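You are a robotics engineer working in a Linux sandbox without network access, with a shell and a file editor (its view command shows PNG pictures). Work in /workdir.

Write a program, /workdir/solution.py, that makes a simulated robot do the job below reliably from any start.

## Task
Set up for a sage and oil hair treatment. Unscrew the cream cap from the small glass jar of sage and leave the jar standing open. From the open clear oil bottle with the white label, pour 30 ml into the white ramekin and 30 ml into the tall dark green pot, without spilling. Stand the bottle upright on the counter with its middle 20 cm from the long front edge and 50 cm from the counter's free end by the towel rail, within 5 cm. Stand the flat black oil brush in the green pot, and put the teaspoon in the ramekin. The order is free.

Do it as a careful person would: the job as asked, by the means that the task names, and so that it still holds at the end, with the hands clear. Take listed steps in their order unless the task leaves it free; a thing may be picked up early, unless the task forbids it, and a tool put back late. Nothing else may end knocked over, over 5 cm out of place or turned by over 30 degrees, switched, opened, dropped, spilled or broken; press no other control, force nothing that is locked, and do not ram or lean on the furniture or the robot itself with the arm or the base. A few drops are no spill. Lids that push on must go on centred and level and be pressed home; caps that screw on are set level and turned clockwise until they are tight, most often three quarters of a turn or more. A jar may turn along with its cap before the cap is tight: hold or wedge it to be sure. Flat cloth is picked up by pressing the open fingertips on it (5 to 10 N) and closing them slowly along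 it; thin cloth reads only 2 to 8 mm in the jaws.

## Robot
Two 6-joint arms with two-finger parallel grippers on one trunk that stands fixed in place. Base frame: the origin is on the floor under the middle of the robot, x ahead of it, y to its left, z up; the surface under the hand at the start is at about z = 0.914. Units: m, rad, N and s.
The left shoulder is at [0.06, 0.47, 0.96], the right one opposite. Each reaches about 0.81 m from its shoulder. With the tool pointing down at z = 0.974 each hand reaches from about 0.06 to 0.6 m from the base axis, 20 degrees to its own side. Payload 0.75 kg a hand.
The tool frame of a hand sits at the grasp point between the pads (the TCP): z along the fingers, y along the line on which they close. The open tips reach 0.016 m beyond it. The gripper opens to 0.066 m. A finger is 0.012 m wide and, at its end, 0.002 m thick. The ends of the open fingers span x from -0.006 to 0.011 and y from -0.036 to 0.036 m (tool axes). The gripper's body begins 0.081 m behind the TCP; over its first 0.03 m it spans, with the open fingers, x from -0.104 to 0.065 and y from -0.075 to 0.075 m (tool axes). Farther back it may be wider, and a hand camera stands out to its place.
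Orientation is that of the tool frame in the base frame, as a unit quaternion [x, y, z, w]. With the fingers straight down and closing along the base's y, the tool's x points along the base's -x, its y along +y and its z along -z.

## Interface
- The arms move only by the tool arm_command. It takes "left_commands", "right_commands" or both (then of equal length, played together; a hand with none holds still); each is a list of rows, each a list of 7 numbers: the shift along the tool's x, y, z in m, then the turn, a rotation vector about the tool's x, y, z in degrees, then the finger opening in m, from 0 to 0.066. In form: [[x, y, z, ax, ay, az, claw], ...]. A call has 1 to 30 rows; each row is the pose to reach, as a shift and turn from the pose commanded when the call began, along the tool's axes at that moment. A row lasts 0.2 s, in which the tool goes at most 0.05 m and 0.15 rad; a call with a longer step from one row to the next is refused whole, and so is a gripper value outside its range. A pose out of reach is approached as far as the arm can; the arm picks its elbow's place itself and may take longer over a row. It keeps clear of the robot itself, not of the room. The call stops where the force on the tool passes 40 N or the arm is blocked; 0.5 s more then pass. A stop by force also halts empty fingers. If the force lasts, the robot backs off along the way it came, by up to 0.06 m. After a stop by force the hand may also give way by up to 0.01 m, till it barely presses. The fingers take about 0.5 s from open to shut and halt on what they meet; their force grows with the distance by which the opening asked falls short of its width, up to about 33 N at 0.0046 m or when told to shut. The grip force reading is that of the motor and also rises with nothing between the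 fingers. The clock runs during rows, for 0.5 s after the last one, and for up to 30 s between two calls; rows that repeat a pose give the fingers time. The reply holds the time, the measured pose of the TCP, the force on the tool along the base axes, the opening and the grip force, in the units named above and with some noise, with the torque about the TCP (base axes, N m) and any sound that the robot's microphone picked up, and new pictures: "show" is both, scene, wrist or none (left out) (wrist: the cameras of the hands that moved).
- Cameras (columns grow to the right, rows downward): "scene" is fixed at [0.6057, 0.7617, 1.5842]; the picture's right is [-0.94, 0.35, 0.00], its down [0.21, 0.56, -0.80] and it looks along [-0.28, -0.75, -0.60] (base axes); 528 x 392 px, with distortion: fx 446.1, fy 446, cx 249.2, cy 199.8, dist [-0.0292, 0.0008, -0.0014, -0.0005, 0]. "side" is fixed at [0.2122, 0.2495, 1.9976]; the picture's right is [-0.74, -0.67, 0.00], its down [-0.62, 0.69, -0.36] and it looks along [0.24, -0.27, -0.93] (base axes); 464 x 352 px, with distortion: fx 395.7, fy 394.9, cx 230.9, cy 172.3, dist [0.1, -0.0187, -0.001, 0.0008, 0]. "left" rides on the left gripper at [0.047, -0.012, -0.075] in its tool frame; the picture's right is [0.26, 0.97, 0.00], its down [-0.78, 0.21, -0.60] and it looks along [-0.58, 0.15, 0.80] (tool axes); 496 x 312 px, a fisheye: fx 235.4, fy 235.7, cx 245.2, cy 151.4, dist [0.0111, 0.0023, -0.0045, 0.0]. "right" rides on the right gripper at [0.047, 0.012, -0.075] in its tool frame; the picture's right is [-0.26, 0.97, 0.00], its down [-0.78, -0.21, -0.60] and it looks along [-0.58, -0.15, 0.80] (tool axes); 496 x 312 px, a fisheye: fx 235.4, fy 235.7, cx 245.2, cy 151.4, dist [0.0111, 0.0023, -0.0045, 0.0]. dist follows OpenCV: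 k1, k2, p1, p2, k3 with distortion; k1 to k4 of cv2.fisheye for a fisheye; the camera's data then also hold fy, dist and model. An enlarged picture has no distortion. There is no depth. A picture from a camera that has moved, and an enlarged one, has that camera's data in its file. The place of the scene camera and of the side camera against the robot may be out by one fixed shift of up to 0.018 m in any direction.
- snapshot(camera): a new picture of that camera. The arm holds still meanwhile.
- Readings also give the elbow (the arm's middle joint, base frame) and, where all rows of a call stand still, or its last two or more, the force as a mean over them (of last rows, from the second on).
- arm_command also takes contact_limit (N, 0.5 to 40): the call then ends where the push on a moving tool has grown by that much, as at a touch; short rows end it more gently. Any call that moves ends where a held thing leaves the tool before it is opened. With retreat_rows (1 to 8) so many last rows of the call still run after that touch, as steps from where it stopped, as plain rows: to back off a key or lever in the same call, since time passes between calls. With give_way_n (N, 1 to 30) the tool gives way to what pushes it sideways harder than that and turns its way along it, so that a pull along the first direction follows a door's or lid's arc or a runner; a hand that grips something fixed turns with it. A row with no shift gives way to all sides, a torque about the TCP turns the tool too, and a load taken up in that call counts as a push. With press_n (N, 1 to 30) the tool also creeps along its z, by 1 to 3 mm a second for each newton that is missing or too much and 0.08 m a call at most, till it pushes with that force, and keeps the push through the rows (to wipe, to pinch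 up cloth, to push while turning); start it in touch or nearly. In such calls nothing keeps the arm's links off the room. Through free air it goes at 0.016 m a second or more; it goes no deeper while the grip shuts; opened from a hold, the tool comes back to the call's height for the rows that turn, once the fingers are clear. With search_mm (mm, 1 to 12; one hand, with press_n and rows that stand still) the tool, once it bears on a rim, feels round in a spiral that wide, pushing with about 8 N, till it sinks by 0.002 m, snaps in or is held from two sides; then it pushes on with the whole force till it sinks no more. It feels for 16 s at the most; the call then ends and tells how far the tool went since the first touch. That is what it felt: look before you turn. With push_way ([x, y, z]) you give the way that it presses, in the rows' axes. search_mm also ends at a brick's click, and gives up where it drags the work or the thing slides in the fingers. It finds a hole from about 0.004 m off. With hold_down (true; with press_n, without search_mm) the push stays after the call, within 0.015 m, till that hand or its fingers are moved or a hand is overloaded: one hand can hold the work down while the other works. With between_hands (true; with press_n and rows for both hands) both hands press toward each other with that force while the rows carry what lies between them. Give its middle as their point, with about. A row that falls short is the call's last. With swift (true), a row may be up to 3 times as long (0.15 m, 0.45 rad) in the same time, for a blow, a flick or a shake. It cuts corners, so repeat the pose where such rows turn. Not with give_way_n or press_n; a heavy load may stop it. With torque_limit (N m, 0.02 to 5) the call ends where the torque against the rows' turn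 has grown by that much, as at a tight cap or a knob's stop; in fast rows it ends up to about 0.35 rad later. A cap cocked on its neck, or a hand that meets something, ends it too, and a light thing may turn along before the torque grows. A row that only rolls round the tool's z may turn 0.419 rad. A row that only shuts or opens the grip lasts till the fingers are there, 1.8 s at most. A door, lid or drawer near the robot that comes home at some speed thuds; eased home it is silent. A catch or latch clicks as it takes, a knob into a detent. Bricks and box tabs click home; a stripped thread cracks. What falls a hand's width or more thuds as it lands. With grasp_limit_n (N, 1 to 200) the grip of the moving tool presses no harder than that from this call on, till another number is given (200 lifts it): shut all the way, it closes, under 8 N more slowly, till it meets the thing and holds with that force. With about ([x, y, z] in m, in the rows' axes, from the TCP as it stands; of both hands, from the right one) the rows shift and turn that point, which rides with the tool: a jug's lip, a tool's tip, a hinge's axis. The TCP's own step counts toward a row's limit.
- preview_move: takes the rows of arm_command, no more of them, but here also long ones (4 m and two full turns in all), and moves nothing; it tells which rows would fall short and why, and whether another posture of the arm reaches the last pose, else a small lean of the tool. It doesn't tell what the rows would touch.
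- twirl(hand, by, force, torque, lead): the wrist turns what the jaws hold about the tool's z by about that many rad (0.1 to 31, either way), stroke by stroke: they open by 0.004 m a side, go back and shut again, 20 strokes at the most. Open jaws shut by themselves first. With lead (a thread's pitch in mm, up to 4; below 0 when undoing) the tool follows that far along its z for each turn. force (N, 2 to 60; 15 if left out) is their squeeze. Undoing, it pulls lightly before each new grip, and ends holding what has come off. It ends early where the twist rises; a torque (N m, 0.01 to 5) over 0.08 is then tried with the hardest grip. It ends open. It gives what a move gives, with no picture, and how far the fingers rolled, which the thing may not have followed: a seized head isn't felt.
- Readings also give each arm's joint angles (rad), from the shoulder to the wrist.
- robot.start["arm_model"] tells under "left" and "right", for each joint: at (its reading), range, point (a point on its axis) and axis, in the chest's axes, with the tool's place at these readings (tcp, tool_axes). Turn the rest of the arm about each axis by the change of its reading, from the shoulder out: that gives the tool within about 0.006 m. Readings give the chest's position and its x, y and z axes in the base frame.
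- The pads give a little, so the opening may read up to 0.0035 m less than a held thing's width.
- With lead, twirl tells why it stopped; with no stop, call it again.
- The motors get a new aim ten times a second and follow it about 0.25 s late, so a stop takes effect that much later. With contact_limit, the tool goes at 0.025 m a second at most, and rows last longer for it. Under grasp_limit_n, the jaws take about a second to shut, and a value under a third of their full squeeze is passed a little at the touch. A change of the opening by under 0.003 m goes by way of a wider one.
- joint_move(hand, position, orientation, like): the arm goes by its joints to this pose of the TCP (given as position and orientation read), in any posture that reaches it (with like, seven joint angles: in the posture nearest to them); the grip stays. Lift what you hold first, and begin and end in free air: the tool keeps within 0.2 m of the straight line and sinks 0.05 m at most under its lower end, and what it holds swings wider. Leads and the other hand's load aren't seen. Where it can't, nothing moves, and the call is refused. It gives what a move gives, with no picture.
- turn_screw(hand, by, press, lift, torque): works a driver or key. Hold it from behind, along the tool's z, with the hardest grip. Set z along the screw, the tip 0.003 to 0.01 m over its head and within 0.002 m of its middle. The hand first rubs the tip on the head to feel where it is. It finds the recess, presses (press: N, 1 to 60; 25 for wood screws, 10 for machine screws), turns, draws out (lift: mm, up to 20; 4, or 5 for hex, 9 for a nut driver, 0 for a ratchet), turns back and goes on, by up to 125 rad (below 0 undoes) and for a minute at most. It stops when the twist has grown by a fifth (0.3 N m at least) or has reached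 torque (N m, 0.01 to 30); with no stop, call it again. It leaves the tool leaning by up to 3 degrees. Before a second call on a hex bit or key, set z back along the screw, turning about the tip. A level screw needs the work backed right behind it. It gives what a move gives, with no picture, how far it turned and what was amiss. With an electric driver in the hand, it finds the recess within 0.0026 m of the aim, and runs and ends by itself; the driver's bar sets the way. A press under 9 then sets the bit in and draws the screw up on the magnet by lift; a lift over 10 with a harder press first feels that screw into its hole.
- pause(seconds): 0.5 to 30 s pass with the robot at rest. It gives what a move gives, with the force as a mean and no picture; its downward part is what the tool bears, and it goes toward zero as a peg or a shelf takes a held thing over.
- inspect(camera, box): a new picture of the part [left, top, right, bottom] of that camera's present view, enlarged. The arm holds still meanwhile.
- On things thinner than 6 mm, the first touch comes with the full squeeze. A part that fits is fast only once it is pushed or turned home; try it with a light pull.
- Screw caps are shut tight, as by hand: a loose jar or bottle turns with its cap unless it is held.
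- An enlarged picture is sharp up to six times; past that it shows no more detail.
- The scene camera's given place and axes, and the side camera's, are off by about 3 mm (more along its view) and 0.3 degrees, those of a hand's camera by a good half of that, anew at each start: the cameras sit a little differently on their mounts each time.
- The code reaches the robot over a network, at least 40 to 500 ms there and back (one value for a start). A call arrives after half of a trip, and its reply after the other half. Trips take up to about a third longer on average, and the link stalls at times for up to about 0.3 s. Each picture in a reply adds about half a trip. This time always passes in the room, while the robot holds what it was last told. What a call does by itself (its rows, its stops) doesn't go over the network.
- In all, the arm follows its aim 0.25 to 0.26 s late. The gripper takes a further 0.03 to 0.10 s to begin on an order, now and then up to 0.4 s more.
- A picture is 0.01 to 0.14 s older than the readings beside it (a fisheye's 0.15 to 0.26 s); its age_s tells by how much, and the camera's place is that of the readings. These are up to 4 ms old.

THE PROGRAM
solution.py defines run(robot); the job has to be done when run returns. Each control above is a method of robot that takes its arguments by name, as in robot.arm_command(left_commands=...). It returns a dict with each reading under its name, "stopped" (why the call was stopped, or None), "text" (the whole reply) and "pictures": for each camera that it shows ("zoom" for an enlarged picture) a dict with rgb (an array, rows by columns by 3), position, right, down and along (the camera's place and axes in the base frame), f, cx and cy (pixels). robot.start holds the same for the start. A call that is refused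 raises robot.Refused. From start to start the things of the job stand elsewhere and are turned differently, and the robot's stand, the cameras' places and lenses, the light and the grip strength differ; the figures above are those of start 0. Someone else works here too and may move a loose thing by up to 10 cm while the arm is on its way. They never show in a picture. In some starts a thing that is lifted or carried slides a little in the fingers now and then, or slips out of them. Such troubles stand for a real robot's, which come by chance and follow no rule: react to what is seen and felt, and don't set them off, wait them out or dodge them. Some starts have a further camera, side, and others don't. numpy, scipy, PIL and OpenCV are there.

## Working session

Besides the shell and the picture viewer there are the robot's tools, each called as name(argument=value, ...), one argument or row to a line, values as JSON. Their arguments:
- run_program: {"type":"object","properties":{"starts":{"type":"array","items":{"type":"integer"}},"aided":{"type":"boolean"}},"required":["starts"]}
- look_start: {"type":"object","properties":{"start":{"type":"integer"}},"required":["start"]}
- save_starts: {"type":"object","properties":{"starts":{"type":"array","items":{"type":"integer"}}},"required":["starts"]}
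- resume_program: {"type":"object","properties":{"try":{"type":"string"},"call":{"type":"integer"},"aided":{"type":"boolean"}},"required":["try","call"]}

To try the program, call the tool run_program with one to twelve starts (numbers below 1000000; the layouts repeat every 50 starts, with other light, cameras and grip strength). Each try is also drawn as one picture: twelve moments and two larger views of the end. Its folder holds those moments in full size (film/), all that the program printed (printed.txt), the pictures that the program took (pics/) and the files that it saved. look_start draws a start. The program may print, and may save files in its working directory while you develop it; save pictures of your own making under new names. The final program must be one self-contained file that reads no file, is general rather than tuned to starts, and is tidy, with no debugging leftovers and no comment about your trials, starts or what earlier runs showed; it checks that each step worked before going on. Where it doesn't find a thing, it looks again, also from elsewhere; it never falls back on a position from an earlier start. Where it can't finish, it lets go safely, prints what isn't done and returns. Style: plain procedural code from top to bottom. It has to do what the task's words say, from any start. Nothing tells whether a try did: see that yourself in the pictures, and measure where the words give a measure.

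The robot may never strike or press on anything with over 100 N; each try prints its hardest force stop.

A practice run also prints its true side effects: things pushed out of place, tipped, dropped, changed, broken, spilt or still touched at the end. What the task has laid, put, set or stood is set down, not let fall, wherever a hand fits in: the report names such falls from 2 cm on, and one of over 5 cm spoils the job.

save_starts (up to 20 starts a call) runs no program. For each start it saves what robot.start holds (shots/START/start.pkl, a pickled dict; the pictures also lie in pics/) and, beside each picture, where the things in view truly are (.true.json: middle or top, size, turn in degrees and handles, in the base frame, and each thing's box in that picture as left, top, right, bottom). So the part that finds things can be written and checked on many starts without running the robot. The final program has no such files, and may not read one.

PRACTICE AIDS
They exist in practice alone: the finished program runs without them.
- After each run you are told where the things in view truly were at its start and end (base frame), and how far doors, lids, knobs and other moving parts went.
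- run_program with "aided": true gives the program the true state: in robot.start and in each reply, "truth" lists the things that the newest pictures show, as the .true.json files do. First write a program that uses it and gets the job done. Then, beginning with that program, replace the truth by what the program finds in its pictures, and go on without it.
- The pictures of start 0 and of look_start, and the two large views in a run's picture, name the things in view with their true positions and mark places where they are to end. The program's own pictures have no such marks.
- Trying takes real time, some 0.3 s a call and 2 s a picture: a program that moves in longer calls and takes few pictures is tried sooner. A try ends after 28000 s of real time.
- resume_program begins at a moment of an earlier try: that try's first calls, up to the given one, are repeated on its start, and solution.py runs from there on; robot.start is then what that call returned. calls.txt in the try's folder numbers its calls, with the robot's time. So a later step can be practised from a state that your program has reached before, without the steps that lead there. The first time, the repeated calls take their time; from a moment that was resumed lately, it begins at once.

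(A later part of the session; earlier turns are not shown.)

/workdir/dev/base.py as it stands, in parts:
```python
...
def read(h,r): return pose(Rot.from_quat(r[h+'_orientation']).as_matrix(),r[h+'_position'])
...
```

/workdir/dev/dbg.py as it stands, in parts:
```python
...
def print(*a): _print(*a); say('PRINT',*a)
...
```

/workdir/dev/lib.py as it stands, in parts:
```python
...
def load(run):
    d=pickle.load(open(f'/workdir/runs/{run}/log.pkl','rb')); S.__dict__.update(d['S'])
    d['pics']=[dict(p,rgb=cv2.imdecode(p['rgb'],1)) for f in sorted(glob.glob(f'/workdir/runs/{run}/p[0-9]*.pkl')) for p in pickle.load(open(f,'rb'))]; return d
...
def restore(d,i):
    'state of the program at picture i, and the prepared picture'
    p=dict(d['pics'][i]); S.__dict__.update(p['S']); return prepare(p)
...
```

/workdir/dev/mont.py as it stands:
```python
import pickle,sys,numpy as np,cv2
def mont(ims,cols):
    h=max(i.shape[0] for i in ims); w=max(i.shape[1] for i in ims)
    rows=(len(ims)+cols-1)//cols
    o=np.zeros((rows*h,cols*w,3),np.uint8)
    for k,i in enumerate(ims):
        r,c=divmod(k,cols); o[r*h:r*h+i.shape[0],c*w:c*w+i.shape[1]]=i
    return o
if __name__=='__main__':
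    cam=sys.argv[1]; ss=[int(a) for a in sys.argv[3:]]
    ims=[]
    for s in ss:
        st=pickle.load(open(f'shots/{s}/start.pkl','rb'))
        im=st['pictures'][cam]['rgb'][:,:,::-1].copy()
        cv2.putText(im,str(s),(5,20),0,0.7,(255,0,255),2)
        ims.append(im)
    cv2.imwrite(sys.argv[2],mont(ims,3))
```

run_program(
  starts=[500,501,502,503,506,510,512,513,514,515,529,530],
)

```text
start 500: the program ran to its end; ended at 1084 s after 581 calls; force stops 0; side effects: none; picture: runs/027_start500/film.png
truly, at the start (base frame, m): sage jar middle [0.553, -0.291, 0.961], turned 159.0 degrees; coconut oil bottle middle [0.503, -0.215, 0.984], turned 53.0 degrees; oil dish middle [0.494, -0.027, 0.937], turned -139.0 degrees; brush pot middle [0.404, 0.085, 0.964], turned -174.0 degrees; counter front top [0.435, -0.45, 0.914], turned -180.0 degrees; oil brush middle [0.515, 0.261, 0.918], turned -8.0 degrees; teaspoon middle [0.348, -0.034, 0.921], turned -179.0 degrees; spice jar lid middle [0.553, -0.291, 1.005], turned 159.0 degrees
truly, at the end (base frame, m): sage jar middle [0.552, -0.287, 0.961], turned 147.0 degrees; coconut oil bottle middle [0.497, -0.171, 0.984], turned -11.0 degrees; oil dish middle [0.494, -0.027, 0.937], turned -139.0 degrees; brush pot middle [0.404, 0.085, 0.964], turned -174.0 degrees; counter front top [0.435, -0.45, 0.914], turned -180.0 degrees; oil brush middle [0.396, 0.063, 1.013], turned 70.0 degrees; teaspoon middle [0.523, -0.015, 0.956], turned -161.0 degrees; spice jar lid middle [0.354, -0.231, 0.922], turned 120.0 degrees
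truly, parts that move: black clip lever turns from 0 (shut) to 34 (open) degrees: -0 at the start, -0 to -0 on the way, -0 at the end; pink clip lever turns from 0 (shut) to 34 (open) degrees: -0 at the start, -0 to -0 on the way, -0 at the end; teal clip lever turns from 0 (shut) to 34 (open) degrees: -0 at the start, -0 to -0 on the way, -0 at the end; brown claw clip wing turns from 0 (shut) to 58 (open) degrees: -0 at the start, -0 to -0 on the way, -0 at the end; curling iron clamp turns from 0 (shut) to 24 (open) degrees: -0 at the start, -0 to -0 on the way, -0 at the end; top end chest drawer slides from 0 (shut) to 455 (open) mm: 0 at the start, 0 to 0 on the way, 0 at the end; second end chest drawer slides from 0 (shut) to 455 (open) mm: 0 at the start, 0 to 0 on the way, 0 at the end; curling iron dial turns from 0 (shut) to 240 (open) degrees: 0 at the start, 0 to 0 on the way, 0 at the end
While trying to pour 30 ml into the pot: the oil's level does not show.
While trying to stand the bottle at its place: the bottle is no longer where it was.
While trying to put the teaspoon in the ramekin: the spoon slipped out of the fingers.
Poured, by the level in the bottle: 32.4 ml into the ramekin, 29.8 ml into the pot.
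All done.

start 501: the program ran to its end; ended at 730 s after 422 calls; force stops 0; side effects: none; picture: runs/027_start501/film.png
truly, at the start (base frame, m): sage jar middle [0.423, -0.34, 0.961], turned -13.0 degrees; coconut oil bottle middle [0.448, -0.15, 0.984], turned 50.0 degrees; oil dish middle [0.438, 0.004, 0.937], turned 14.0 degrees; brush pot middle [0.45, 0.11, 0.964], turned -180.0 degrees; counter front top [0.385, -0.45, 0.914], turned -180.0 degrees; oil brush middle [0.37, 0.242, 0.918], turned 132.0 degrees; teaspoon middle [0.331, -0.131, 0.921], turned 35.0 degrees; spice jar lid middle [0.423, -0.34, 1.005], turned -13.0 degrees; hair lock middle [0.71, -0.489, 1.208]; hair lock middle [0.71, -0.478, 1.212]; hair lock middle [0.71, -0.467, 1.217]; hair lock middle [0.71, -0.5, 1.213]; hair lock middle [0.71, -0.457, 1.224]; hair lock middle [0.71, -0.511, 1.213]; hair lock middle [0.71, -0.522, 1.214]; hair lock middle [0.71, -0.533, 1.218]
truly, at the end (base frame, m): sage jar middle [0.421, -0.34, 0.961], turned -12.0 degrees; coconut oil bottle middle [0.445, -0.168, 0.984], turned 48.0 degrees; oil dish middle [0.438, 0.004, 0.937], turned 14.0 degrees; brush pot middle [0.45, 0.11, 0.964], turned 180.0 degrees; counter front top [0.385, -0.45, 0.914], turned -180.0 degrees; oil brush middle [0.472, 0.103, 1.013], turned 163.0 degrees; teaspoon middle [0.413, 0.026, 0.956], turned -42.0 degrees
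truly, parts that move: black clip lever turns from 0 (shut) to 34 (open) degrees: -0 at the start, -0 to -0 on the way, -0 at the end; pink clip lever turns from 0 (shut) to 34 (open) degrees: -0 at the start, -0 to -0 on the way, -0 at the end; teal clip lever turns from 0 (shut) to 34 (open) degrees: -0 at the start, -0 to -0 on the way, -0 at the end; brown claw clip wing turns from 0 (shut) to 58 (open) degrees: -0 at the start, -0 to -0 on the way, -0 at the end; curling iron clamp turns from 0 (shut) to 24 (open) degrees: -0 at the start, -0 to -0 on the way, -0 at the end; curling iron dial turns from 0 (shut) to 240 (open) degrees: 0 at the start, 0 to 0 on the way, 0 at the end; top end chest drawer slides from 0 (shut) to 455 (open) mm: 0 at the start, 0 to 0 on the way, 0 at the end
While trying to put the teaspoon in the ramekin: the spoon has been moved.
Poured, by the level in the bottle: 30.2 ml into the ramekin, 28.8 ml into the pot.
All done.

start 502: the program did not end by itself; ended at 82 s after 40 calls; force stops 0; side effects: none; picture: runs/027_start502/film.png
truly, at the start (base frame, m): sage jar middle [0.409, -0.297, 0.961], turned 73.0 degrees; coconut oil bottle middle [0.44, -0.168, 0.984], turned 41.0 degrees; oil dish middle [0.459, -0.057, 0.937], turned 68.0 degrees; brush pot middle [0.47, 0.058, 0.964], turned -164.0 degrees; counter front top [0.385, -0.5, 0.914], turned -180.0 degrees; oil brush middle [0.464, 0.208, 0.918], turned -124.0 degrees; teaspoon middle [0.334, 0.041, 0.921], turned -111.0 degrees; spice jar lid middle [0.409, -0.297, 1.005], turned 73.0 degrees; pink clip lever middle [0.62, -0.35, 0.929], turned to -0.0 degrees (shut 0.0, open 34.0); elastic hair tie middle [0.634, -0.441, 0.916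]; hair lock middle [0.71, -0.507, 1.224]; hair lock middle [0.71, -0.517, 1.217]; hair lock middle [0.71, -0.528, 1.212]; sectioning clip middle [0.62, -0.35, 0.922], turned -172.0 degrees; hair lock middle [0.71, -0.539, 1.208]; hair lock middle [0.71, -0.55, 1.213]
truly, at the end (base frame, m): sage jar middle [0.409, -0.297, 0.961], turned 73.0 degrees; coconut oil bottle middle [0.44, -0.168, 0.984], turned 41.0 degrees; oil dish middle [0.459, -0.057, 0.937], turned 68.0 degrees; brush pot middle [0.47, 0.058, 0.964], turned -164.0 degrees; counter front top [0.385, -0.5, 0.914], turned -180.0 degrees; oil brush middle [0.464, 0.208, 0.918], turned -124.0 degrees; teaspoon middle [0.334, 0.041, 0.921], turned -111.0 degrees; spice jar lid middle [0.409, -0.297, 1.005], turned 73.0 degrees; black clip lever middle [0.625, -0.28, 0.929], turned to -0.0 degrees (shut 0.0, open 34.0); sectioning clip middle [0.625, -0.28, 0.922], turned -175.0 degrees; teal clip lever middle [0.635, -0.315, 0.929], turned to -0.0 degrees (shut 0.0, open 34.0); sectioning clip middle [0.635, -0.315, 0.922], turned 176.0 degrees; wide-tooth comb middle [0.67, -0.105, 0.916], turned 6.0 degrees; pink clip lever middle [0.62, -0.35, 0.929], turned to -0.0 degrees (shut 0.0, open 34.0); sectioning clip middle [0.62, -0.35, 0.922], turned -172.0 degrees; hairbrush middle [0.69, -0.19, 0.933], turned -4.0 degrees
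truly, parts that move: pink clip lever turns from 0 (shut) to 34 (open) degrees: -0 at the start, -0 to -0 on the way, -0 at the end; black clip lever turns from 0 (shut) to 34 (open) degrees: -0 at the start, -0 to -0 on the way, -0 at the end; teal clip lever turns from 0 (shut) to 34 (open) degrees: -0 at the start, -0 to -0 on the way, -0 at the end; curling iron clamp turns from 0 (shut) to 24 (open) degrees: -0 at the start, -0 to -0 on the way, -0 at the end; curling iron dial turns from 0 (shut) to 240 (open) degrees: 0 at the start, 0 to 0 on the way, 0 at the end

start 503: the program ran to its end; ended at 826 s after 536 calls; force stops 0; side effects: none; picture: runs/027_start503/film.png
truly, at the start (base frame, m): sage jar middle [0.559, -0.31, 0.961], turned -1.0 degrees; coconut oil bottle middle [0.543, -0.194, 0.984], turned 64.0 degrees; oil dish middle [0.598, -0.019, 0.937], turned -166.0 degrees; brush pot middle [0.598, 0.219, 0.964], turned -21.0 degrees; counter front top [0.485, -0.45, 0.914], turned -180.0 degrees; oil brush middle [0.465, 0.187, 0.918], turned 89.0 degrees; teaspoon middle [0.403, -0.072, 0.921], turned -11.0 degrees; spice jar lid middle [0.559, -0.31, 1.005], turned -1.0 degrees
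truly, at the end (base frame, m): sage jar middle [0.563, -0.309, 0.961], turned 2.0 degrees; coconut oil bottle middle [0.549, -0.168, 0.984], turned 82.0 degrees; oil dish middle [0.598, -0.019, 0.937], turned -166.0 degrees; brush pot middle [0.598, 0.219, 0.964], turned -21.0 degrees; counter front top [0.485, -0.45, 0.914], turned -180.0 degrees; oil brush middle [0.607, 0.198, 1.013], turned 114.0 degrees; teaspoon middle [0.582, 0.013, 0.957], turned -50.0 degrees; spice jar lid middle [0.411, -0.265, 0.922], turned -21.0 degrees
truly, parts that move: black clip lever turns from 0 (shut) to 34 (open) degrees: -0 at the start, -0 to -0 on the way, -0 at the end; pink clip lever turns from 0 (shut) to 34 (open) degrees: -0 at the start, -0 to -0 on the way, -0 at the end; teal clip lever turns from 0 (shut) to 34 (open) degrees: -0 at the start, -0 to -0 on the way, -0 at the end; brown claw clip wing turns from 0 (shut) to 58 (open) degrees: -0 at the start, -0 to -0 on the way, -0 at the end; top end chest drawer slides from 0 (shut) to 455 (open) mm: 0 at the start, 0 to 0 on the way, 0 at the end; curling iron clamp turns from 0 (shut) to 24 (open) degrees: -0 at the start, -0 to -0 on the way, -0 at the end; second end chest drawer slides from 0 (shut) to 455 (open) mm: 0 at the start, 0 to 0 on the way, 0 at the end; curling iron dial turns from 0 (shut) to 240 (open) degrees: 0 at the start, 0 to 0 on the way, 0 at the end
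Poured, by the level in the bottle: 31.0 ml into the ramekin, 29.6 ml into the pot.
All done.

start 506: the program ran to its end; ended at 894 s after 467 calls; force stops 0; side effects: none; picture: runs/027_start506/film.png
truly, at the start (base frame, m): sage jar middle [0.454, -0.375, 0.961], turned -115.0 degrees; coconut oil bottle middle [0.498, -0.23, 0.984], turned -119.0 degrees; oil dish middle [0.489, 0.039, 0.937], turned -96.0 degrees; brush pot middle [0.383, 0.09, 0.964], turned -126.0 degrees; counter front top [0.435, -0.5, 0.914], turned 180.0 degrees; oil brush middle [0.435, 0.178, 0.918], turned 1.0 degrees; teaspoon middle [0.388, -0.11, 0.921], turned 33.0 degrees; spice jar lid middle [0.454, -0.375, 1.005], turned -115.0 degrees
truly, at the end (base frame, m): sage jar middle [0.457, -0.374, 0.961], turned -116.0 degrees; coconut oil bottle middle [0.499, -0.224, 0.984], turned 102.0 degrees; oil dish middle [0.489, 0.039, 0.937], turned -96.0 degrees; brush pot middle [0.383, 0.09, 0.964], turned -126.0 degrees; counter front top [0.435, -0.5, 0.914], turned 180.0 degrees; oil brush middle [0.37, 0.071, 1.013], turned 58.0 degrees; teaspoon middle [0.521, 0.03, 0.956], turned 158.0 degrees
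truly, parts that move: black clip lever turns from 0 (shut) to 34 (open) degrees: -0 at the start, -0 to -0 on the way, -0 at the end; pink clip lever turns from 0 (shut) to 34 (open) degrees: -0 at the start, -0 to -0 on the way, -0 at the end; teal clip lever turns from 0 (shut) to 34 (open) degrees: -0 at the start, -0 to -0 on the way, -0 at the end; brown claw clip wing turns from 0 (shut) to 58 (open) degrees: -0 at the start, -0 to -0 on the way, -0 at the end; curling iron clamp turns from 0 (shut) to 24 (open) degrees: -0 at the start, -0 to -0 on the way, -0 at the end; curling iron dial turns from 0 (shut) to 240 (open) degrees: 0 at the start, 0 to 0 on the way, 0 at the end; top end chest drawer slides from 0 (shut) to 455 (open) mm: 0 at the start, 0 to 0 on the way, 0 at the end
Poured, by the level in the bottle: 29.8 ml into the ramekin, 31.6 ml into the pot.
All done.

start 510: the simulator could not run this start; take another

start 512: the program ran to its end; ended at 700 s after 411 calls; force stops 0; side effects: none; picture: runs/027_start512/film.png
truly, at the start (base frame, m): sage jar middle [0.422, -0.349, 0.961], turned -157.0 degrees; coconut oil bottle middle [0.504, -0.153, 0.984], turned 139.0 degrees; oil dish middle [0.503, -0.041, 0.937], turned -125.0 degrees; brush pot middle [0.446, 0.118, 0.964], turned 37.0 degrees; counter front top [0.435, -0.45, 0.914], turned -180.0 degrees; oil brush middle [0.489, 0.232, 0.918], turned -161.0 degrees; teaspoon middle [0.338, -0.054, 0.921], turned -99.0 degrees; spice jar lid middle [0.422, -0.349, 1.005], turned -157.0 degrees
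truly, at the end (base frame, m): sage jar middle [0.423, -0.349, 0.961], turned -169.0 degrees; coconut oil bottle middle [0.497, -0.167, 0.984], turned 147.0 degrees; oil dish middle [0.503, -0.041, 0.937], turned -124.0 degrees; brush pot middle [0.446, 0.118, 0.964], turned 37.0 degrees; counter front top [0.435, -0.45, 0.914], turned -180.0 degrees; oil brush middle [0.467, 0.127, 1.013], turned -156.0 degrees; teaspoon middle [0.536, -0.023, 0.958], turned -160.0 degrees
truly, parts that move: black clip lever turns from 0 (shut) to 34 (open) degrees: -0 at the start, -0 to -0 on the way, -0 at the end; pink clip lever turns from 0 (shut) to 34 (open) degrees: -0 at the start, -0 to -0 on the way, -0 at the end; teal clip lever turns from 0 (shut) to 34 (open) degrees: -0 at the start, -0 to -0 on the way, -0 at the end; brown claw clip wing turns from 0 (shut) to 58 (open) degrees: -0 at the start, -0 to -0 on the way, -0 at the end; curling iron clamp turns from 0 (shut) to 24 (open) degrees: -0 at the start, -0 to -0 on the way, -0 at the end; curling iron dial turns from 0 (shut) to 240 (open) degrees: 0 at the start, 0 to 0 on the way, 0 at the end; top end chest drawer slides from 0 (shut) to 455 (open) mm: 0 at the start, 0 to 0 on the way, 0 at the end
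Poured, by the level in the bottle: 28.8 ml into the ramekin, 29.1 ml into the pot.
All done.

start 513: the program ran to its end; ended at 970 s after 549 calls; force stops 0; side effects: none; picture: runs/027_start513/film.png
truly, at the start (base frame, m): sage jar middle [0.389, -0.13, 0.961], turned -160.0 degrees; coconut oil bottle middle [0.49, -0.15, 0.984], turned -4.0 degrees; oil dish middle [0.502, 0.003, 0.937], turned 3.0 degrees; brush pot middle [0.535, 0.126, 0.964], turned -69.0 degrees; counter front top [0.435, -0.4, 0.914], turned -180.0 degrees; oil brush middle [0.41, 0.262, 0.918], turned 174.0 degrees; teaspoon middle [0.351, 0.169, 0.921], turned 34.0 degrees; spice jar lid middle [0.389, -0.13, 1.005], turned -160.0 degrees
truly, at the end (base frame, m): sage jar middle [0.39, -0.13, 0.961], turned -150.0 degrees; coconut oil bottle middle [0.498, -0.124, 0.984], turned -139.0 degrees; oil dish middle [0.502, 0.003, 0.937], turned 3.0 degrees; brush pot middle [0.535, 0.126, 0.964], turned -70.0 degrees; counter front top [0.435, -0.4, 0.914], turned -180.0 degrees; oil brush middle [0.557, 0.134, 1.013], turned -159.0 degrees; teaspoon middle [0.52, -0.026, 0.957], turned 121.0 degrees; spice jar lid middle [0.417, -0.214, 0.922], turned 152.0 degrees
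truly, parts that move: pink clip lever turns from 0 (shut) to 34 (open) degrees: -0 at the start, -0 to -0 on the way, -0 at the end; black clip lever turns from 0 (shut) to 34 (open) degrees: -0 at the start, -0 to -0 on the way, -0 at the end; teal clip lever turns from 0 (shut) to 34 (open) degrees: -0 at the start, -0 to -0 on the way, -0 at the end; brown claw clip wing turns from 0 (shut) to 58 (open) degrees: -0 at the start, -0 to -0 on the way, -0 at the end; top end chest drawer slides from 0 (shut) to 455 (open) mm: 0 at the start, 0 to 0 on the way, 0 at the end; curling iron clamp turns from 0 (shut) to 24 (open) degrees: -0 at the start, -0 to -0 on the way, -0 at the end; second end chest drawer slides from 0 (shut) to 455 (open) mm: 0 at the start, 0 to 0 on the way, 0 at the end; curling iron dial turns from 0 (shut) to 240 (open) degrees: 0 at the start, 0 to 0 on the way, 0 at the end
Poured, by the level in the bottle: 31.0 ml into the ramekin, 28.6 ml into the pot.
All done.

start 514: the simulator could not run this start; take another

start 515: the program ran to its end; ended at 893 s after 480 calls; force stops 0; side effects: none; picture: runs/027_start515/film.png
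truly, at the start (base frame, m): sage jar middle [0.512, -0.35, 0.961], turned 45.0 degrees; coconut oil bottle middle [0.447, -0.158, 0.984], turned 64.0 degrees; oil dish middle [0.508, -0.056, 0.937], turned -86.0 degrees; brush pot middle [0.49, 0.064, 0.964], turned 126.0 degrees; counter front top [0.385, -0.5, 0.914], turned 180.0 degrees; oil brush middle [0.466, 0.147, 0.918], turned 0.0 degrees; teaspoon middle [0.308, -0.055, 0.921], turned 80.0 degrees; spice jar lid middle [0.512, -0.35, 1.005], turned 45.0 degrees
truly, at the end (base frame, m): sage jar middle [0.509, -0.351, 0.961], turned 43.0 degrees; coconut oil bottle middle [0.445, -0.22, 0.984], turned 19.0 degrees; oil dish middle [0.508, -0.056, 0.937], turned -86.0 degrees; brush pot middle [0.49, 0.064, 0.964], turned 126.0 degrees; counter front top [0.385, -0.5, 0.914], turned 180.0 degrees; oil brush middle [0.488, 0.041, 1.013], turned 85.0 degrees; teaspoon middle [0.511, -0.084, 0.955], turned 103.0 degrees
truly, parts that move: black clip lever turns from 0 (shut) to 34 (open) degrees: -0 at the start, -0 to -0 on the way, -0 at the end; pink clip lever turns from 0 (shut) to 34 (open) degrees: -0 at the start, -0 to -0 on the way, -0 at the end; teal clip lever turns from 0 (shut) to 34 (open) degrees: -0 at the start, -0 to -0 on the way, -0 at the end; curling iron clamp turns from 0 (shut) to 24 (open) degrees: -0 at the start, -0 to -0 on the way, -0 at the end; curling iron dial turns from 0 (shut) to 240 (open) degrees: 0 at the start, 0 to 0 on the way, 0 at the end; brown claw clip wing turns from 0 (shut) to 58 (open) degrees: -0 at the start, -0 to -0 on the way, -0 at the end; top end chest drawer slides from 0 (shut) to 455 (open) mm: 0 at the start, 0 to 0 on the way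, 0 at the end; second end chest drawer slides from 0 (shut) to 455 (open) mm: 0 at the start, 0 to 0 on the way, 0 at the end
While trying to stand the brush in the pot: the brush slipped out of the fingers.
Poured, by the level in the bottle: 29.8 ml into the ramekin, 29.3 ml into the pot.
All done.

start 529: the program ran to its end; ended at 869 s after 454 calls; force stops 3, the hardest at 40 N; side effects: none; picture: runs/027_start529/film.png
truly, at the start (base frame, m): sage jar middle [0.444, -0.188, 0.961], turned -57.0 degrees; coconut oil bottle middle [0.544, -0.191, 0.984], turned -150.0 degrees; oil dish middle [0.612, 0.009, 0.937], turned -29.0 degrees; brush pot middle [0.469, 0.036, 0.964], turned -5.0 degrees; counter front top [0.485, -0.45, 0.914], turned -180.0 degrees; oil brush middle [0.47, 0.184, 0.918], turned 2.0 degrees; teaspoon middle [0.397, 0.069, 0.921], turned 88.0 degrees; spice jar lid middle [0.444, -0.188, 1.005], turned -57.0 degrees
truly, at the end (base frame, m): sage jar middle [0.444, -0.187, 0.961], turned -57.0 degrees; coconut oil bottle middle [0.547, -0.17, 0.984], turned -152.0 degrees; oil dish middle [0.612, 0.009, 0.937], turned -29.0 degrees; brush pot middle [0.469, 0.036, 0.964], turned -5.0 degrees; counter front top [0.485, -0.45, 0.914], turned -180.0 degrees; oil brush middle [0.467, 0.013, 1.013], turned 84.0 degrees; teaspoon middle [0.576, 0.013, 0.957], turned 6.0 degrees; spice jar lid middle [0.41, -0.264, 0.922], turned -103.0 degrees
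truly, parts that move: black clip lever turns from 0 (shut) to 34 (open) degrees: -0 at the start, -0 to -0 on the way, -0 at the end; pink clip lever turns from 0 (shut) to 34 (open) degrees: -0 at the start, -0 to -0 on the way, -0 at the end; teal clip lever turns from 0 (shut) to 34 (open) degrees: -0 at the start, -0 to -0 on the way, -0 at the end; brown claw clip wing turns from 0 (shut) to 58 (open) degrees: -0 at the start, -0 to -0 on the way, -0 at the end; top end chest drawer slides from 0 (shut) to 455 (open) mm: 0 at the start, 0 to 0 on the way, 0 at the end; curling iron clamp turns from 0 (shut) to 24 (open) degrees: -0 at the start, -0 to -0 on the way, -0 at the end
Poured, by the level in the bottle: 29.1 ml into the ramekin, 29.8 ml into the pot.
All done.

start 530: the program ran to its end; ended at 866 s after 458 calls; force stops 0; side effects: none; picture: runs/027_start530/film.png
truly, at the start (base frame, m): sage jar middle [0.347, -0.169, 0.961], turned -99.0 degrees; coconut oil bottle middle [0.442, -0.111, 0.984], turned 77.0 degrees; oil dish middle [0.446, 0.065, 0.937], turned 3.0 degrees; brush pot middle [0.495, 0.164, 0.964], turned -93.0 degrees; counter front top [0.385, -0.4, 0.914], turned -180.0 degrees; oil brush middle [0.42, 0.25, 0.918], turned 0.0 degrees; teaspoon middle [0.305, 0.177, 0.921], turned -165.0 degrees; spice jar lid middle [0.347, -0.169, 1.005], turned -99.0 degrees; hair lock middle [0.71, -0.461, 1.213]; hair lock middle [0.71, -0.472, 1.214]; hair lock middle [0.71, -0.45, 1.213]; hair lock middle [0.71, -0.439, 1.208]; hair lock middle [0.71, -0.483, 1.218]; hair lock middle [0.71, -0.428, 1.212]; hair lock middle [0.71, -0.493, 1.222]; hair lock middle [0.71, -0.417, 1.217]
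truly, at the end (base frame, m): sage jar middle [0.347, -0.168, 0.961], turned -101.0 degrees; coconut oil bottle middle [0.448, -0.127, 0.984], turned 101.0 degrees; oil dish middle [0.446, 0.065, 0.937], turned 3.0 degrees; brush pot middle [0.495, 0.164, 0.964], turned -93.0 degrees; counter front top [0.385, -0.4, 0.914], turned -180.0 degrees; oil brush middle [0.489, 0.142, 1.014], turned 79.0 degrees; teaspoon middle [0.478, 0.052, 0.957], turned 160.0 degrees; spice jar lid middle [0.308, -0.244, 0.922], turned -158.0 degrees
truly, parts that move: pink clip lever turns from 0 (shut) to 34 (open) degrees: -0 at the start, -0 to -0 on the way, -0 at the end; black clip lever turns from 0 (shut) to 34 (open) degrees: -0 at the start, -0 to -0 on the way, -0 at the end; teal clip lever turns from 0 (shut) to 34 (open) degrees: -0 at the start, -0 to -0 on the way, -0 at the end; brown claw clip wing turns from 0 (shut) to 58 (open) degrees: -0 at the start, -0 to -0 on the way, -0 at the end; top end chest drawer slides from 0 (shut) to 455 (open) mm: 0 at the start, 0 to 0 on the way, 0 at the end; curling iron clamp turns from 0 (shut) to 24 (open) degrees: -0 at the start, -0 to -0 on the way, -0 at the end; curling iron dial turns from 0 (shut) to 240 (open) degrees: 0 at the start, 0 to 0 on the way, 0 at the end; second end chest drawer slides from 0 (shut) to 455 (open) mm: 0 at the start, 0 to 0 on the way, 0 at the end
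Poured, by the level in the bottle: 30.8 ml into the ramekin, 29.9 ml into the pot.
All done.
```

```bash
cd /workdir; ls -la runs/027_start502 runs/027_start510 runs/027_start514 2>&1 | head -40; echo; cat runs/027_start502/printed.txt; echo ---; tail -12 runs/027_start502/calls.txt; echo; sed -n 33,46p runs/027_start501/calls.txt; ls runs/027_start502/pics | tail -8; free -m; nproc; df -h /workdir /tmp; cat /sys/fs/cgroup/memory.max /sys/fs/cgroup/memory.peak /sys/fs/cgroup/memory.events 2>/dev/null
```

```text
runs/027_start502:
total 1560
drwxr-xr-x   4 agent agent    4096 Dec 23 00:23 .
drwxr-xr-x 134 agent agent    4096 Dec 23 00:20 ..
-rw-r--r--   1 agent agent     788 Jan  1  1970 calls.txt
drwxr-xr-x   2 agent agent    4096 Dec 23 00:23 film
-rw-r--r--   1 agent agent 1472467 Jan  1  1970 film.png
drwxr-xr-x   2 agent agent    4096 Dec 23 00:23 pics
-rw-r--r--   1 agent agent       0 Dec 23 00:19 printed.txt
-rw-r--r--   1 agent agent   98408 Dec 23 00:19 solution.py

runs/027_start510:
total 116
drwxr-xr-x   4 agent agent  4096 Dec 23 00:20 .
drwxr-xr-x 134 agent agent  4096 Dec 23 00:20 ..
drwxr-xr-x   2 agent agent  4096 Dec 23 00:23 .link
drwxr-xr-x   2 agent agent  4096 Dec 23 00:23 pics
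-rw-r--r--   1 agent agent     0 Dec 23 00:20 printed.txt
-rw-r--r--   1 agent agent 98408 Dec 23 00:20 solution.py

runs/027_start514:
total 116
drwxr-xr-x   4 agent agent  4096 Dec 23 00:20 .
drwxr-xr-x 134 agent agent  4096 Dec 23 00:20 ..
drwxr-xr-x   2 agent agent  4096 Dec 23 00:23 .link
drwxr-xr-x   2 agent agent  4096 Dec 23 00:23 pics
-rw-r--r--   1 agent agent     0 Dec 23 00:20 printed.txt
-rw-r--r--   1 agent agent 98408 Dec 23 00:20 solution.py

---
29 61.8 s arm_command
30 63.8 s arm_command
31 63.8 s snapshot
32 67.1 s arm_command
33 67.2 s snapshot
34 72.2 s arm_command
35 72.6 s snapshot
36 72.7 s snapshot
37 76.9 s snapshot
38 77.0 s snapshot
39 82.2 s arm_command
40 82.3 s snapshot

33 69.2 s snapshot
34 74.4 s arm_command
35 74.8 s snapshot
36 75.0 s snapshot
37 79.7 s snapshot
38 79.8 s snapshot
39 85.3 s arm_command
40 85.4 s snapshot
41 87.0 s arm_command
42 88.6 s arm_command
43 89.4 s arm_command
44 90.2 s arm_command
45 90.4 s snapshot
46 92.2 s arm_command
046_side.json
046_side.png
047_scene.json
047_scene.png
048_side.json
048_side.png
051_right.json
051_right.png
               total        used        free      shared  buff/cache   available
Mem:            3984         315        3733          13         119        3669
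Swap:              0           0           0
2
Filesystem      Size  Used Avail Use% Mounted on
/dev/vda        252G   13G   69G  16% /
/dev/vda        252G   13G   69G  16% /
```

View /workdir/runs/027_start502/film.png

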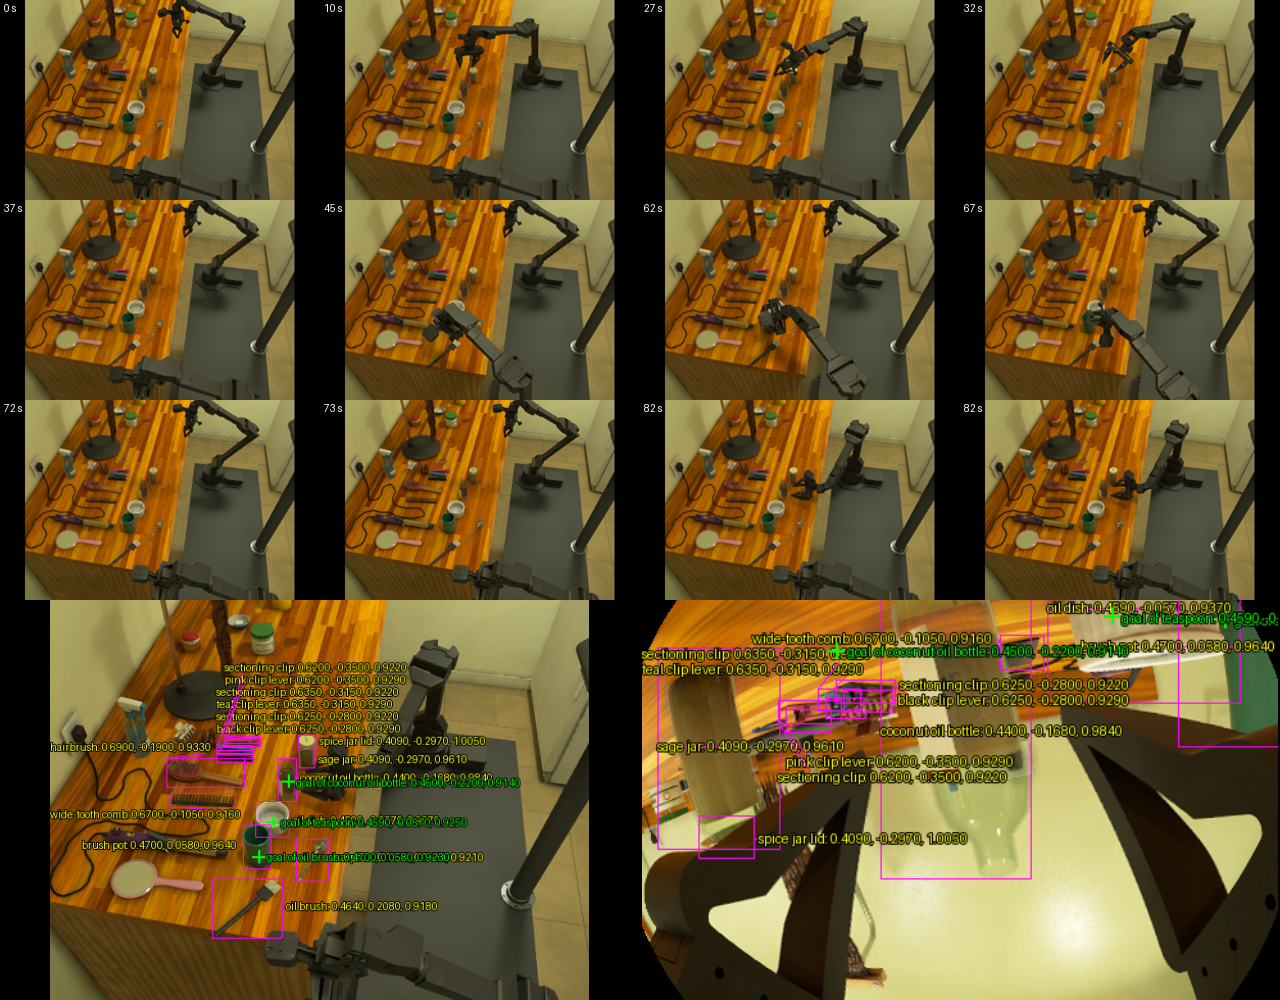

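```bash
cd /workdir; sed -n 30,300p src/a_geom.py
```

```text
    out[..., axis, axis] = out[..., 3, 3] = 1
    out[..., i, i] = out[..., j, j] = np.cos(angle)
    out[..., j, i] = np.sin(angle)
    out[..., i, j] = -np.sin(angle)
    return out


def shift(x, y=None, z=None):
    vector = np.asarray(x, float) if y is None else np.stack(np.broadcast_arrays(x, y, z), -1)
    out = np.zeros(vector.shape[:-1] + (4, 4)) + np.eye(4)
    out[..., :3, 3] = vector
    return out


def twist(vector):
    """The pose with this shift (first three numbers) and rotation vector (last three)."""
    out = shift(vector[:3])
    out[:3, :3] = Rotation.from_rotvec(vector[3:]).as_matrix()
    return out


def untwist(pose):
    return np.r_[pose[:3, 3], Rotation.from_matrix(pose[:3, :3]).as_rotvec()]


def apply(pose, points):
    return np.asarray(points) @ np.swapaxes(pose[..., :3, :3], -1, -2) + pose[..., None, :3, 3]


def combos(*values):
    return [v.ravel() for v in np.meshgrid(*values, indexing="ij")]


def wrap(angle):
    return (angle + np.pi) % (2 * np.pi) - np.pi


inv = np.linalg.inv
norm = np.linalg.norm
rad = np.radians
LEVEL_TOOL = spin(1, np.pi / 2)
PADS, HAND_CAMERA = shift(0, 0, 0.012), np.array([0.047, 0, -0.075])


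def aim(yaw, pitch, roll=0.0):
    """Tool orientation: heading, pitch below the horizon and roll about the fingers."""
    return spin(2, yaw) @ spin(1, pitch) @ spin(0, roll) @ LEVEL_TOOL


# ---------------------------------------------------------------- arm model

SHOULDER = {"left": np.array([0.06, 0.47, 0.96]), "right": np.array([0.06, -0.47, 0.96])}
JOINT_SIGN = {"left": np.array([-1, 1, 1, -1, 1, -1]), "right": np.ones(6)}
UPPER_ARM, FOREARM, HAND_LENGTH = (0.0596, 0.0, 0.3), 0.3, 0.1997
LOWEST = np.array([-3.05, -1.81, 0.04, -3.05, -1.83, -3.05])
HIGHEST = np.array([3.05, 1.22, 3.10, 3.05, 2.19, 3.05])
READY = rad([0, -35, 100, 0, 100, 0])


def links(origin, q):
    """Poses of the elbow, the wrist and the tool at the joint angles q."""
    q = np.asarray(q)
    elbow = shift(origin) @ spin(2, q[..., 0]) @ spin(1, q[..., 1]) @ shift(UPPER_ARM)
    wrist = elbow @ spin(1, q[..., 2] - np.pi / 2) @ shift(FOREARM, 0, 0) @ spin(0, q[..., 3])
    tool = wrist @ spin(1, q[..., 4]) @ spin(0, q[..., 5]) @ shift(HAND_LENGTH, 0, 0) @ LEVEL_TOOL
    return elbow, wrist, tool


def solve_links(origin, pose):
    """Both wrist postures (first axis) that give the tool poses; NaN where out of reach."""
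    w = pose[..., :3, 3] - HAND_LENGTH * pose[..., :3, 2] - origin
    a, b, d = norm(UPPER_ARM), FOREARM, norm(w, axis=-1)
    with np.errstate(invalid="ignore"):
        rise = np.arctan2(w[..., 2], norm(w[..., :2], axis=-1)) + np.arccos((a * a + d * d - b * b) / (2 * a * d))
        dip = np.pi - np.arccos((a * a + b * b - d * d) / (2 * a * b)) - rise
    q1 = np.arctan2(w[..., 1], w[..., 0])
    q2 = np.pi / 2 - rise - np.arctan2(UPPER_ARM[0], UPPER_ARM[2])
    rest = spin(1, -dip) @ spin(2, -q1) @ pose @ LEVEL_TOOL.T
    bend = np.arccos(np.clip(rest[..., 0, 0], -1, 1))
    return np.stack([np.stack([q1, q2, dip - q2 + np.pi / 2, np.arctan2(s * rest[..., 1, 0], -s * rest[..., 2, 0]),
                               s * bend, np.arctan2(s * rest[..., 0, 1], s * rest[..., 0, 2])], -1) for s in (1, -1)])


def joints(hand):
    return np.array(S.reply[hand + "_joint angles"])[[0, 1, 3, 4, 5, 6]] * JOINT_SIGN[hand]


def read_pose(hand):
    pose = shift(S.reply[hand + "_position"])
    pose[:3, :3] = Rotation.from_quat(S.reply[hand + "_orientation"]).as_matrix()
    return pose


def true_links(hand, q):
    """Where the links truly are at the readings q, by the calibration."""
    error = S.error[hand]
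    return links(SHOULDER[hand] + error[6:], q + error[:6])


def tool_pose(hand, q=None):
    return true_links(hand, joints(hand) if q is None else q)[2]


def postures(hand, pose):
    """The readings, for both wrist postures, at which the tool truly has these poses."""
    error = S.error[hand]
    return solve_links(SHOULDER[hand] + error[6:], pose) - error[:6]


def nearest(options, like):
    return options[np.nan_to_num(np.abs(options - like).sum(-1), nan=99).argmin()]


def within_limits(q, margin=rad(5)):
    return ((q > LOWEST + margin) & (q < HIGHEST - margin)).all(-1) & (q[..., 2] > rad(20) + margin)


def strain(q):
    """How awkward postures are: stretched, close to a joint's end or with a straight wrist."""
    near_end = np.maximum(0, 1 - np.minimum(q - LOWEST, HIGHEST - q) / rad(25))
    stretched = np.maximum(0, (rad(50) - q[..., 2]) / rad(20))
    straight = np.maximum(0, 1 - np.abs(q[..., 4]) / rad(22))
    cost = (near_end ** 2).sum(-1) + stretched ** 2 + 2 * straight ** 2 + 0.2 * np.maximum(0, np.abs(q[..., 3]) - 1.6)
    return np.where(within_limits(q), cost, np.inf)


# ---------------------------------------------------------------- room to move

BODY_BALLS = np.array([(x, y, -0.088, 0.019) for x in (-0.007, 0.007) for y in np.linspace(-0.062, 0.062, 6)]
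                      + [(0.052, y, -0.082, 0.014) for y in (-0.012, 0.012)]
                      + [(x, y, z, 0.017) for x, z in ((-0.098, -0.11), (-0.075, -0.123)) for y in (-0.009, 0.009)]
                      + [(0.005, 0, -0.11, 0.028), (-0.025, 0, -0.115, 0.026), (-0.05, 0, -0.125, 0.018),
                         (0, 0, -0.16, 0.038), (0, 0, -0.2, 0.038)])
FOREARM_BALLS = np.array([(-d, 0, 0.005, 0.042) for d in (0.05, 0.1, 0.16, 0.23, 0.3)])
UPPER_ARM_BALLS = np.array([(0, 0, 0, 0.068), (-0.05, 0, 0, 0.068)] + [(-0.06, 0, -0.04 * k, 0.045) for k in range(1, 9)])


def finger_balls(gap):
    """Balls (x, y, z, radius in the tool frame) that cover the fingers."""
    stations = ((0.014, 0.002, 0.0, 0.002), (0.002, 0.005, 0.001, 0.004), (-0.012, 0.008, 0.002, 0.007),
                (-0.03, 0.013, 0.003, 0.011), (-0.05, 0.019, 0.005, 0.013), (-0.068, 0.009, 0.005, 0.013))
    return np.array([(0.001 + x, side * (gap / 2 + inner + radius), z, radius) for side in (-1, 1)
                     for z, half_width, inner, radius in stations for x in (-half_width, half_width)])


def arm_balls(hand, q, gap, load=None):
    """Centres and radii of the balls that cover the forearm, the hand and its load (name, pose in the tool)."""
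    _, wrist, tool = true_links(hand, q)
    balls = np.vstack([BODY_BALLS, finger_balls(gap)] + ([placed_balls(*load)] if load else []))
    centres = np.concatenate([apply(wrist, FOREARM_BALLS[:, :3]), apply(tool, balls[:, :3])], -2)
    return centres, np.r_[FOREARM_BALLS[:, 3], balls[:, 3]]


def room_clearance(centres, radii, excused):
    """The least distance of the balls from the counter, the things on it and the clutter at its back.

    `excused` tells, for a thing or the counter, which of the balls may touch it.
    """
    x, y, z = np.moveaxis(centres - COUNTER * UP, -1, 0)
    free = np.minimum(np.minimum(S.edge + 0.43 - x, np.maximum(S.edge + 0.31 - x, z - 0.04)), z + 0.04)
    free = np.minimum(free, np.maximum(z, np.maximum(S.edge - x, y - S.end)) + excused.get("counter", 0))
    for name in S.place:
        for px, py, radius, top in posts(name):
            side, over = np.hypot(x - px, y - py) - radius, z - top
            distance = np.hypot(np.maximum(side, 0), np.maximum(over, 0)) + np.minimum(np.maximum(side, over), 0)
            free = np.minimum(free, distance + excused.get(name, 0))
    return (free - radii).min(-1)


def clearance(hand, q, gap, load=None, touch=()):
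    """The room round the arm at the readings q. Its load may touch what `touch` names; its fingers too, but no vessel."""
    centres, radii = arm_balls(hand, q, gap, load)
    past_body = np.arange(len(radii)) - len(FOREARM_BALLS) - len(BODY_BALLS)
    free = room_clearance(centres, radii, {name: past_body >= (name in VESSELS) * len(finger_balls(gap)) for name in touch})
    others, other_radii = arm_balls(OTHER[hand], joints(OTHER[hand]), OPEN)
    for other, radius in zip(others[::3], other_radii[::3]):
        free = np.minimum(free, (norm(centres - other, axis=-1) - radii).min(-1) - radius - 0.015)
    return free


def rate_postures(hand, poses, gap, load=None, touch=()):
    """The cost of each option, which is a run of tool poses, in both wrist postures, and the readings for them."""
    q = postures(hand, poses)
    cost = strain(q).max(-1) + 4 * np.maximum(0, np.abs(np.diff(q, axis=-2)).max((-1, -2), initial=0) - 0.6)
    cost += 0.05 * np.abs(q[..., 0, :] - joints(hand)).sum(-1)
    usable = cost < 10
    room = clearance(hand, q[usable], gap, load, touch).min(-1)
    cost[usable] += np.where(room > 0.002, (np.maximum(0, 0.025 - room) / 0.01) ** 2, np.inf)
    cost[~usable] = np.inf
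    return cost, q


def cheaper(cost, q):
    return cost.min(0), np.where((cost[0] <= cost[1])[:, None, None], q[0], q[1])


def rate(*arguments):
    return cheaper(*rate_postures(*arguments))


def between(qa, qb, step=0.04):
    """Postures from qa to qb. While the wrist passes through straight, the other joints rest."""
    corners = [qa, qb]
    if qa[4] * qb[4] < 0:
        middle = qa + (qb - qa) * qa[4] / (qa[4] - qb[4])
        corners[1:1] = [middle + np.eye(6)[4] * np.clip(q[4], -0.25, 0.25) for q in (qa, qb)]
    return np.vstack([np.linspace(a, b, int(np.abs(b - a) @ [1, 1, 1, 0.5, 0.5, 0.3] / step) + 2)
                      for a, b in zip(corners, corners[1:])])


def find_route(hand, start, goal, gap, load=None, margin=0.025):
    """Joint waypoints from start to goal that keep clear of the room and keep a round load nearly upright."""
    upright = load[1][:3, 2] if load and load[0] in ROUND else None
    ends = np.array([start, goal])
    end_poses = tool_pose(hand, ends)
    end_room = clearance(hand, ends, gap, load)

    def fits(q):
        poses = tool_pose(hand, q)
        away = norm(poses[:, None, :3, 3] - end_poses[:, :3, 3], axis=-1)
        need = np.minimum(margin, (end_room - 0.003 + 0.15 * away).min(-1))
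        good = (clearance(hand, q, gap, load) > need) & (q[:, 2] > min(rad(32), ends[:, 2].min()) - 0.01)
        if upright is not None:
            good &= poses[:, 2, :3] @ upright > min(np.cos(rad(30)), (end_poses[:, 2, :3] @ upright).min() - 0.05)
        return good

    if fits(between(start, goal)).all():
        return [goal]
    random = np.random.default_rng(0)
    for count, spread in ((150, 0.04), (300, 0.07), (600, 0.1)):
        mix = np.clip(random.uniform(-0.3, 1.3, (count, 1)), 0, 1)
        poses = tool_pose(hand, start + (mix if upright is None else mix.round()) * (goal - start))
        places = end_poses[0, :3, 3] + mix * (end_poses[1, :3, 3] - end_poses[0, :3, 3])
        places += random.normal(0, spread, (count, 3)) * [1, 1, 0] + random.uniform(0, 3 * spread, (count, 1)) * UP
        poses = spin(2, random.normal(0, 8 * spread, count)) @ poses @ spin(1, random.normal(0, 0.15, count))
        poses[:, :3, 3] = places
        nodes = postures(hand, poses).reshape(-1, 6)
        nodes = nodes[within_limits(nodes) & (np.abs(nodes[:, 4]) > 0.25)]
        nodes = np.vstack([ends, nodes[fits(nodes)]])
        cost = norm((nodes[:, None] - nodes) * [1, 1, 1, 0.4, 0.5, 0.25], axis=-1) + 0.08
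        checked = set()
        for _ in range(3 * count):
            lengths, before = dijkstra(cost, indices=0, return_predecessors=True)
            if np.isinf(lengths[1]):
                break
            route = [1]
            while route[0]:
                route.insert(0, before[route[0]])
            for a, b in zip(route, route[1:]):
                if (a, b) not in checked and not fits(between(nodes[a], nodes[b])).all():
                    cost[a, b] = cost[b, a] = np.inf
                    break
                checked.add((a, b))
            else:
                return list(nodes[route[1:]])
    return None


def straight(hand, q, pose, step=0.006):
    """Joint waypoints that take the tool from the readings q along a straight line to the pose."""
    first = tool_pose(hand, q)
    change = untwist(inv(first) @ pose)
    count = int(max(norm(change[:3]) / step, norm(change[3:]) / (8 * step))) + 1
    path = []
    for k in range(1, count + 1):
        q = nearest(postures(hand, first @ twist(change * k / count)), q)
        if not within_limits(q, 0):
            raise GiveUp("a straight move is out of reach")
        path.append(q)
    return path
```

```bash
cd /workdir; cat > /tmp/b.py <<'E'
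exec(open('/workdir/dev/lib.py').read())
d=load('025_start405')
for i in (0,1,5,6,18,19,30,40):
    q=restore(d,i); print(i,q['camera'],q['why'][:2],q['rgb'].shape,{k:(str(q[k].dtype),round(q[k].nbytes/1e6,1)) for k in('colours','plain','even','free')})
E
python3 /tmp/b.py; grep -n "map_grid\|pixel_size(" src/*.py | cut -c1-170
```

```text
0 side ['survey', 'g'] (354, 464, 3) {'colours': ('float32', 2.6), 'plain': ('float32', 2.0), 'even': ('float32', 2.0), 'free': ('float32', 0.7)}
1 side ['survey', 'g'] (354, 464, 3) {'colours': ('float32', 2.6), 'plain': ('float32', 2.0), 'even': ('float32', 2.0), 'free': ('float32', 0.7)}
5 side ['survey', 'g'] (354, 464, 3) {'colours': ('float32', 2.6), 'plain': ('float32', 2.0), 'even': ('float32', 2.0), 'free': ('float32', 0.7)}
6 right ['overlook', 'survey'] (312, 496, 3) {'colours': ('float32', 2.5), 'plain': ('float32', 1.9), 'even': ('float32', 1.9), 'free': ('float32', 0.6)}
18 scene ['survey', 'g'] (392, 528, 3) {'colours': ('float32', 3.3), 'plain': ('float32', 2.5), 'even': ('float32', 2.5), 'free': ('float32', 0.8)}
19 side ['survey', 'g'] (352, 464, 3) {'colours': ('float32', 2.6), 'plain': ('float32', 2.0), 'even': ('float32', 2.0), 'free': ('float32', 0.7)}
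30 scene ['look_over', 'g'] (392, 528, 3) {'colours': ('float32', 3.3), 'plain': ('float32', 2.5), 'even': ('float32', 2.5), 'free': ('float32', 0.8)}
40 left ['look_in_hand', 'g'] (312, 496, 3) {'colours': ('float32', 2.5), 'plain': ('float32', 1.9), 'even': ('float32', 1.9), 'free': ('float32', 0.6)}
src/c_see.py:43:def pixel_size(picture, points):
src/c_see.py:72:def map_grid(cell):
src/c_see.py:79:    grid = map_grid(1)
src/c_see.py:88:        trust = (inside * (MAP_STEP / pixel_size(picture, grid)) ** 4).astype(np.float32)
src/c_see.py:96:        S.map[cell] = (grain(values, mask > 0.9), mask > 0.9, map_grid(cell))
src/c_see.py:108:        mask = seen & (image[..., 1] > 0.9) & (pixel_size(posed, grid) < 0.0025 + 0.0012 * cell)
src/d_find.py:170:    grid = map_grid(3)
src/d_find.py:177:            size = pixel_size(picture, points)
src/d_find.py:302:    grid = map_grid(2)
src/d_find.py:306:        seen &= (image[..., 1] > 0.9) & (pixel_size(picture, grid) < 0.008)
src/d_find.py:324:                seen &= (image[..., 3] > 0.9) & (pixel_size(picture, points) < 0.0055)
```

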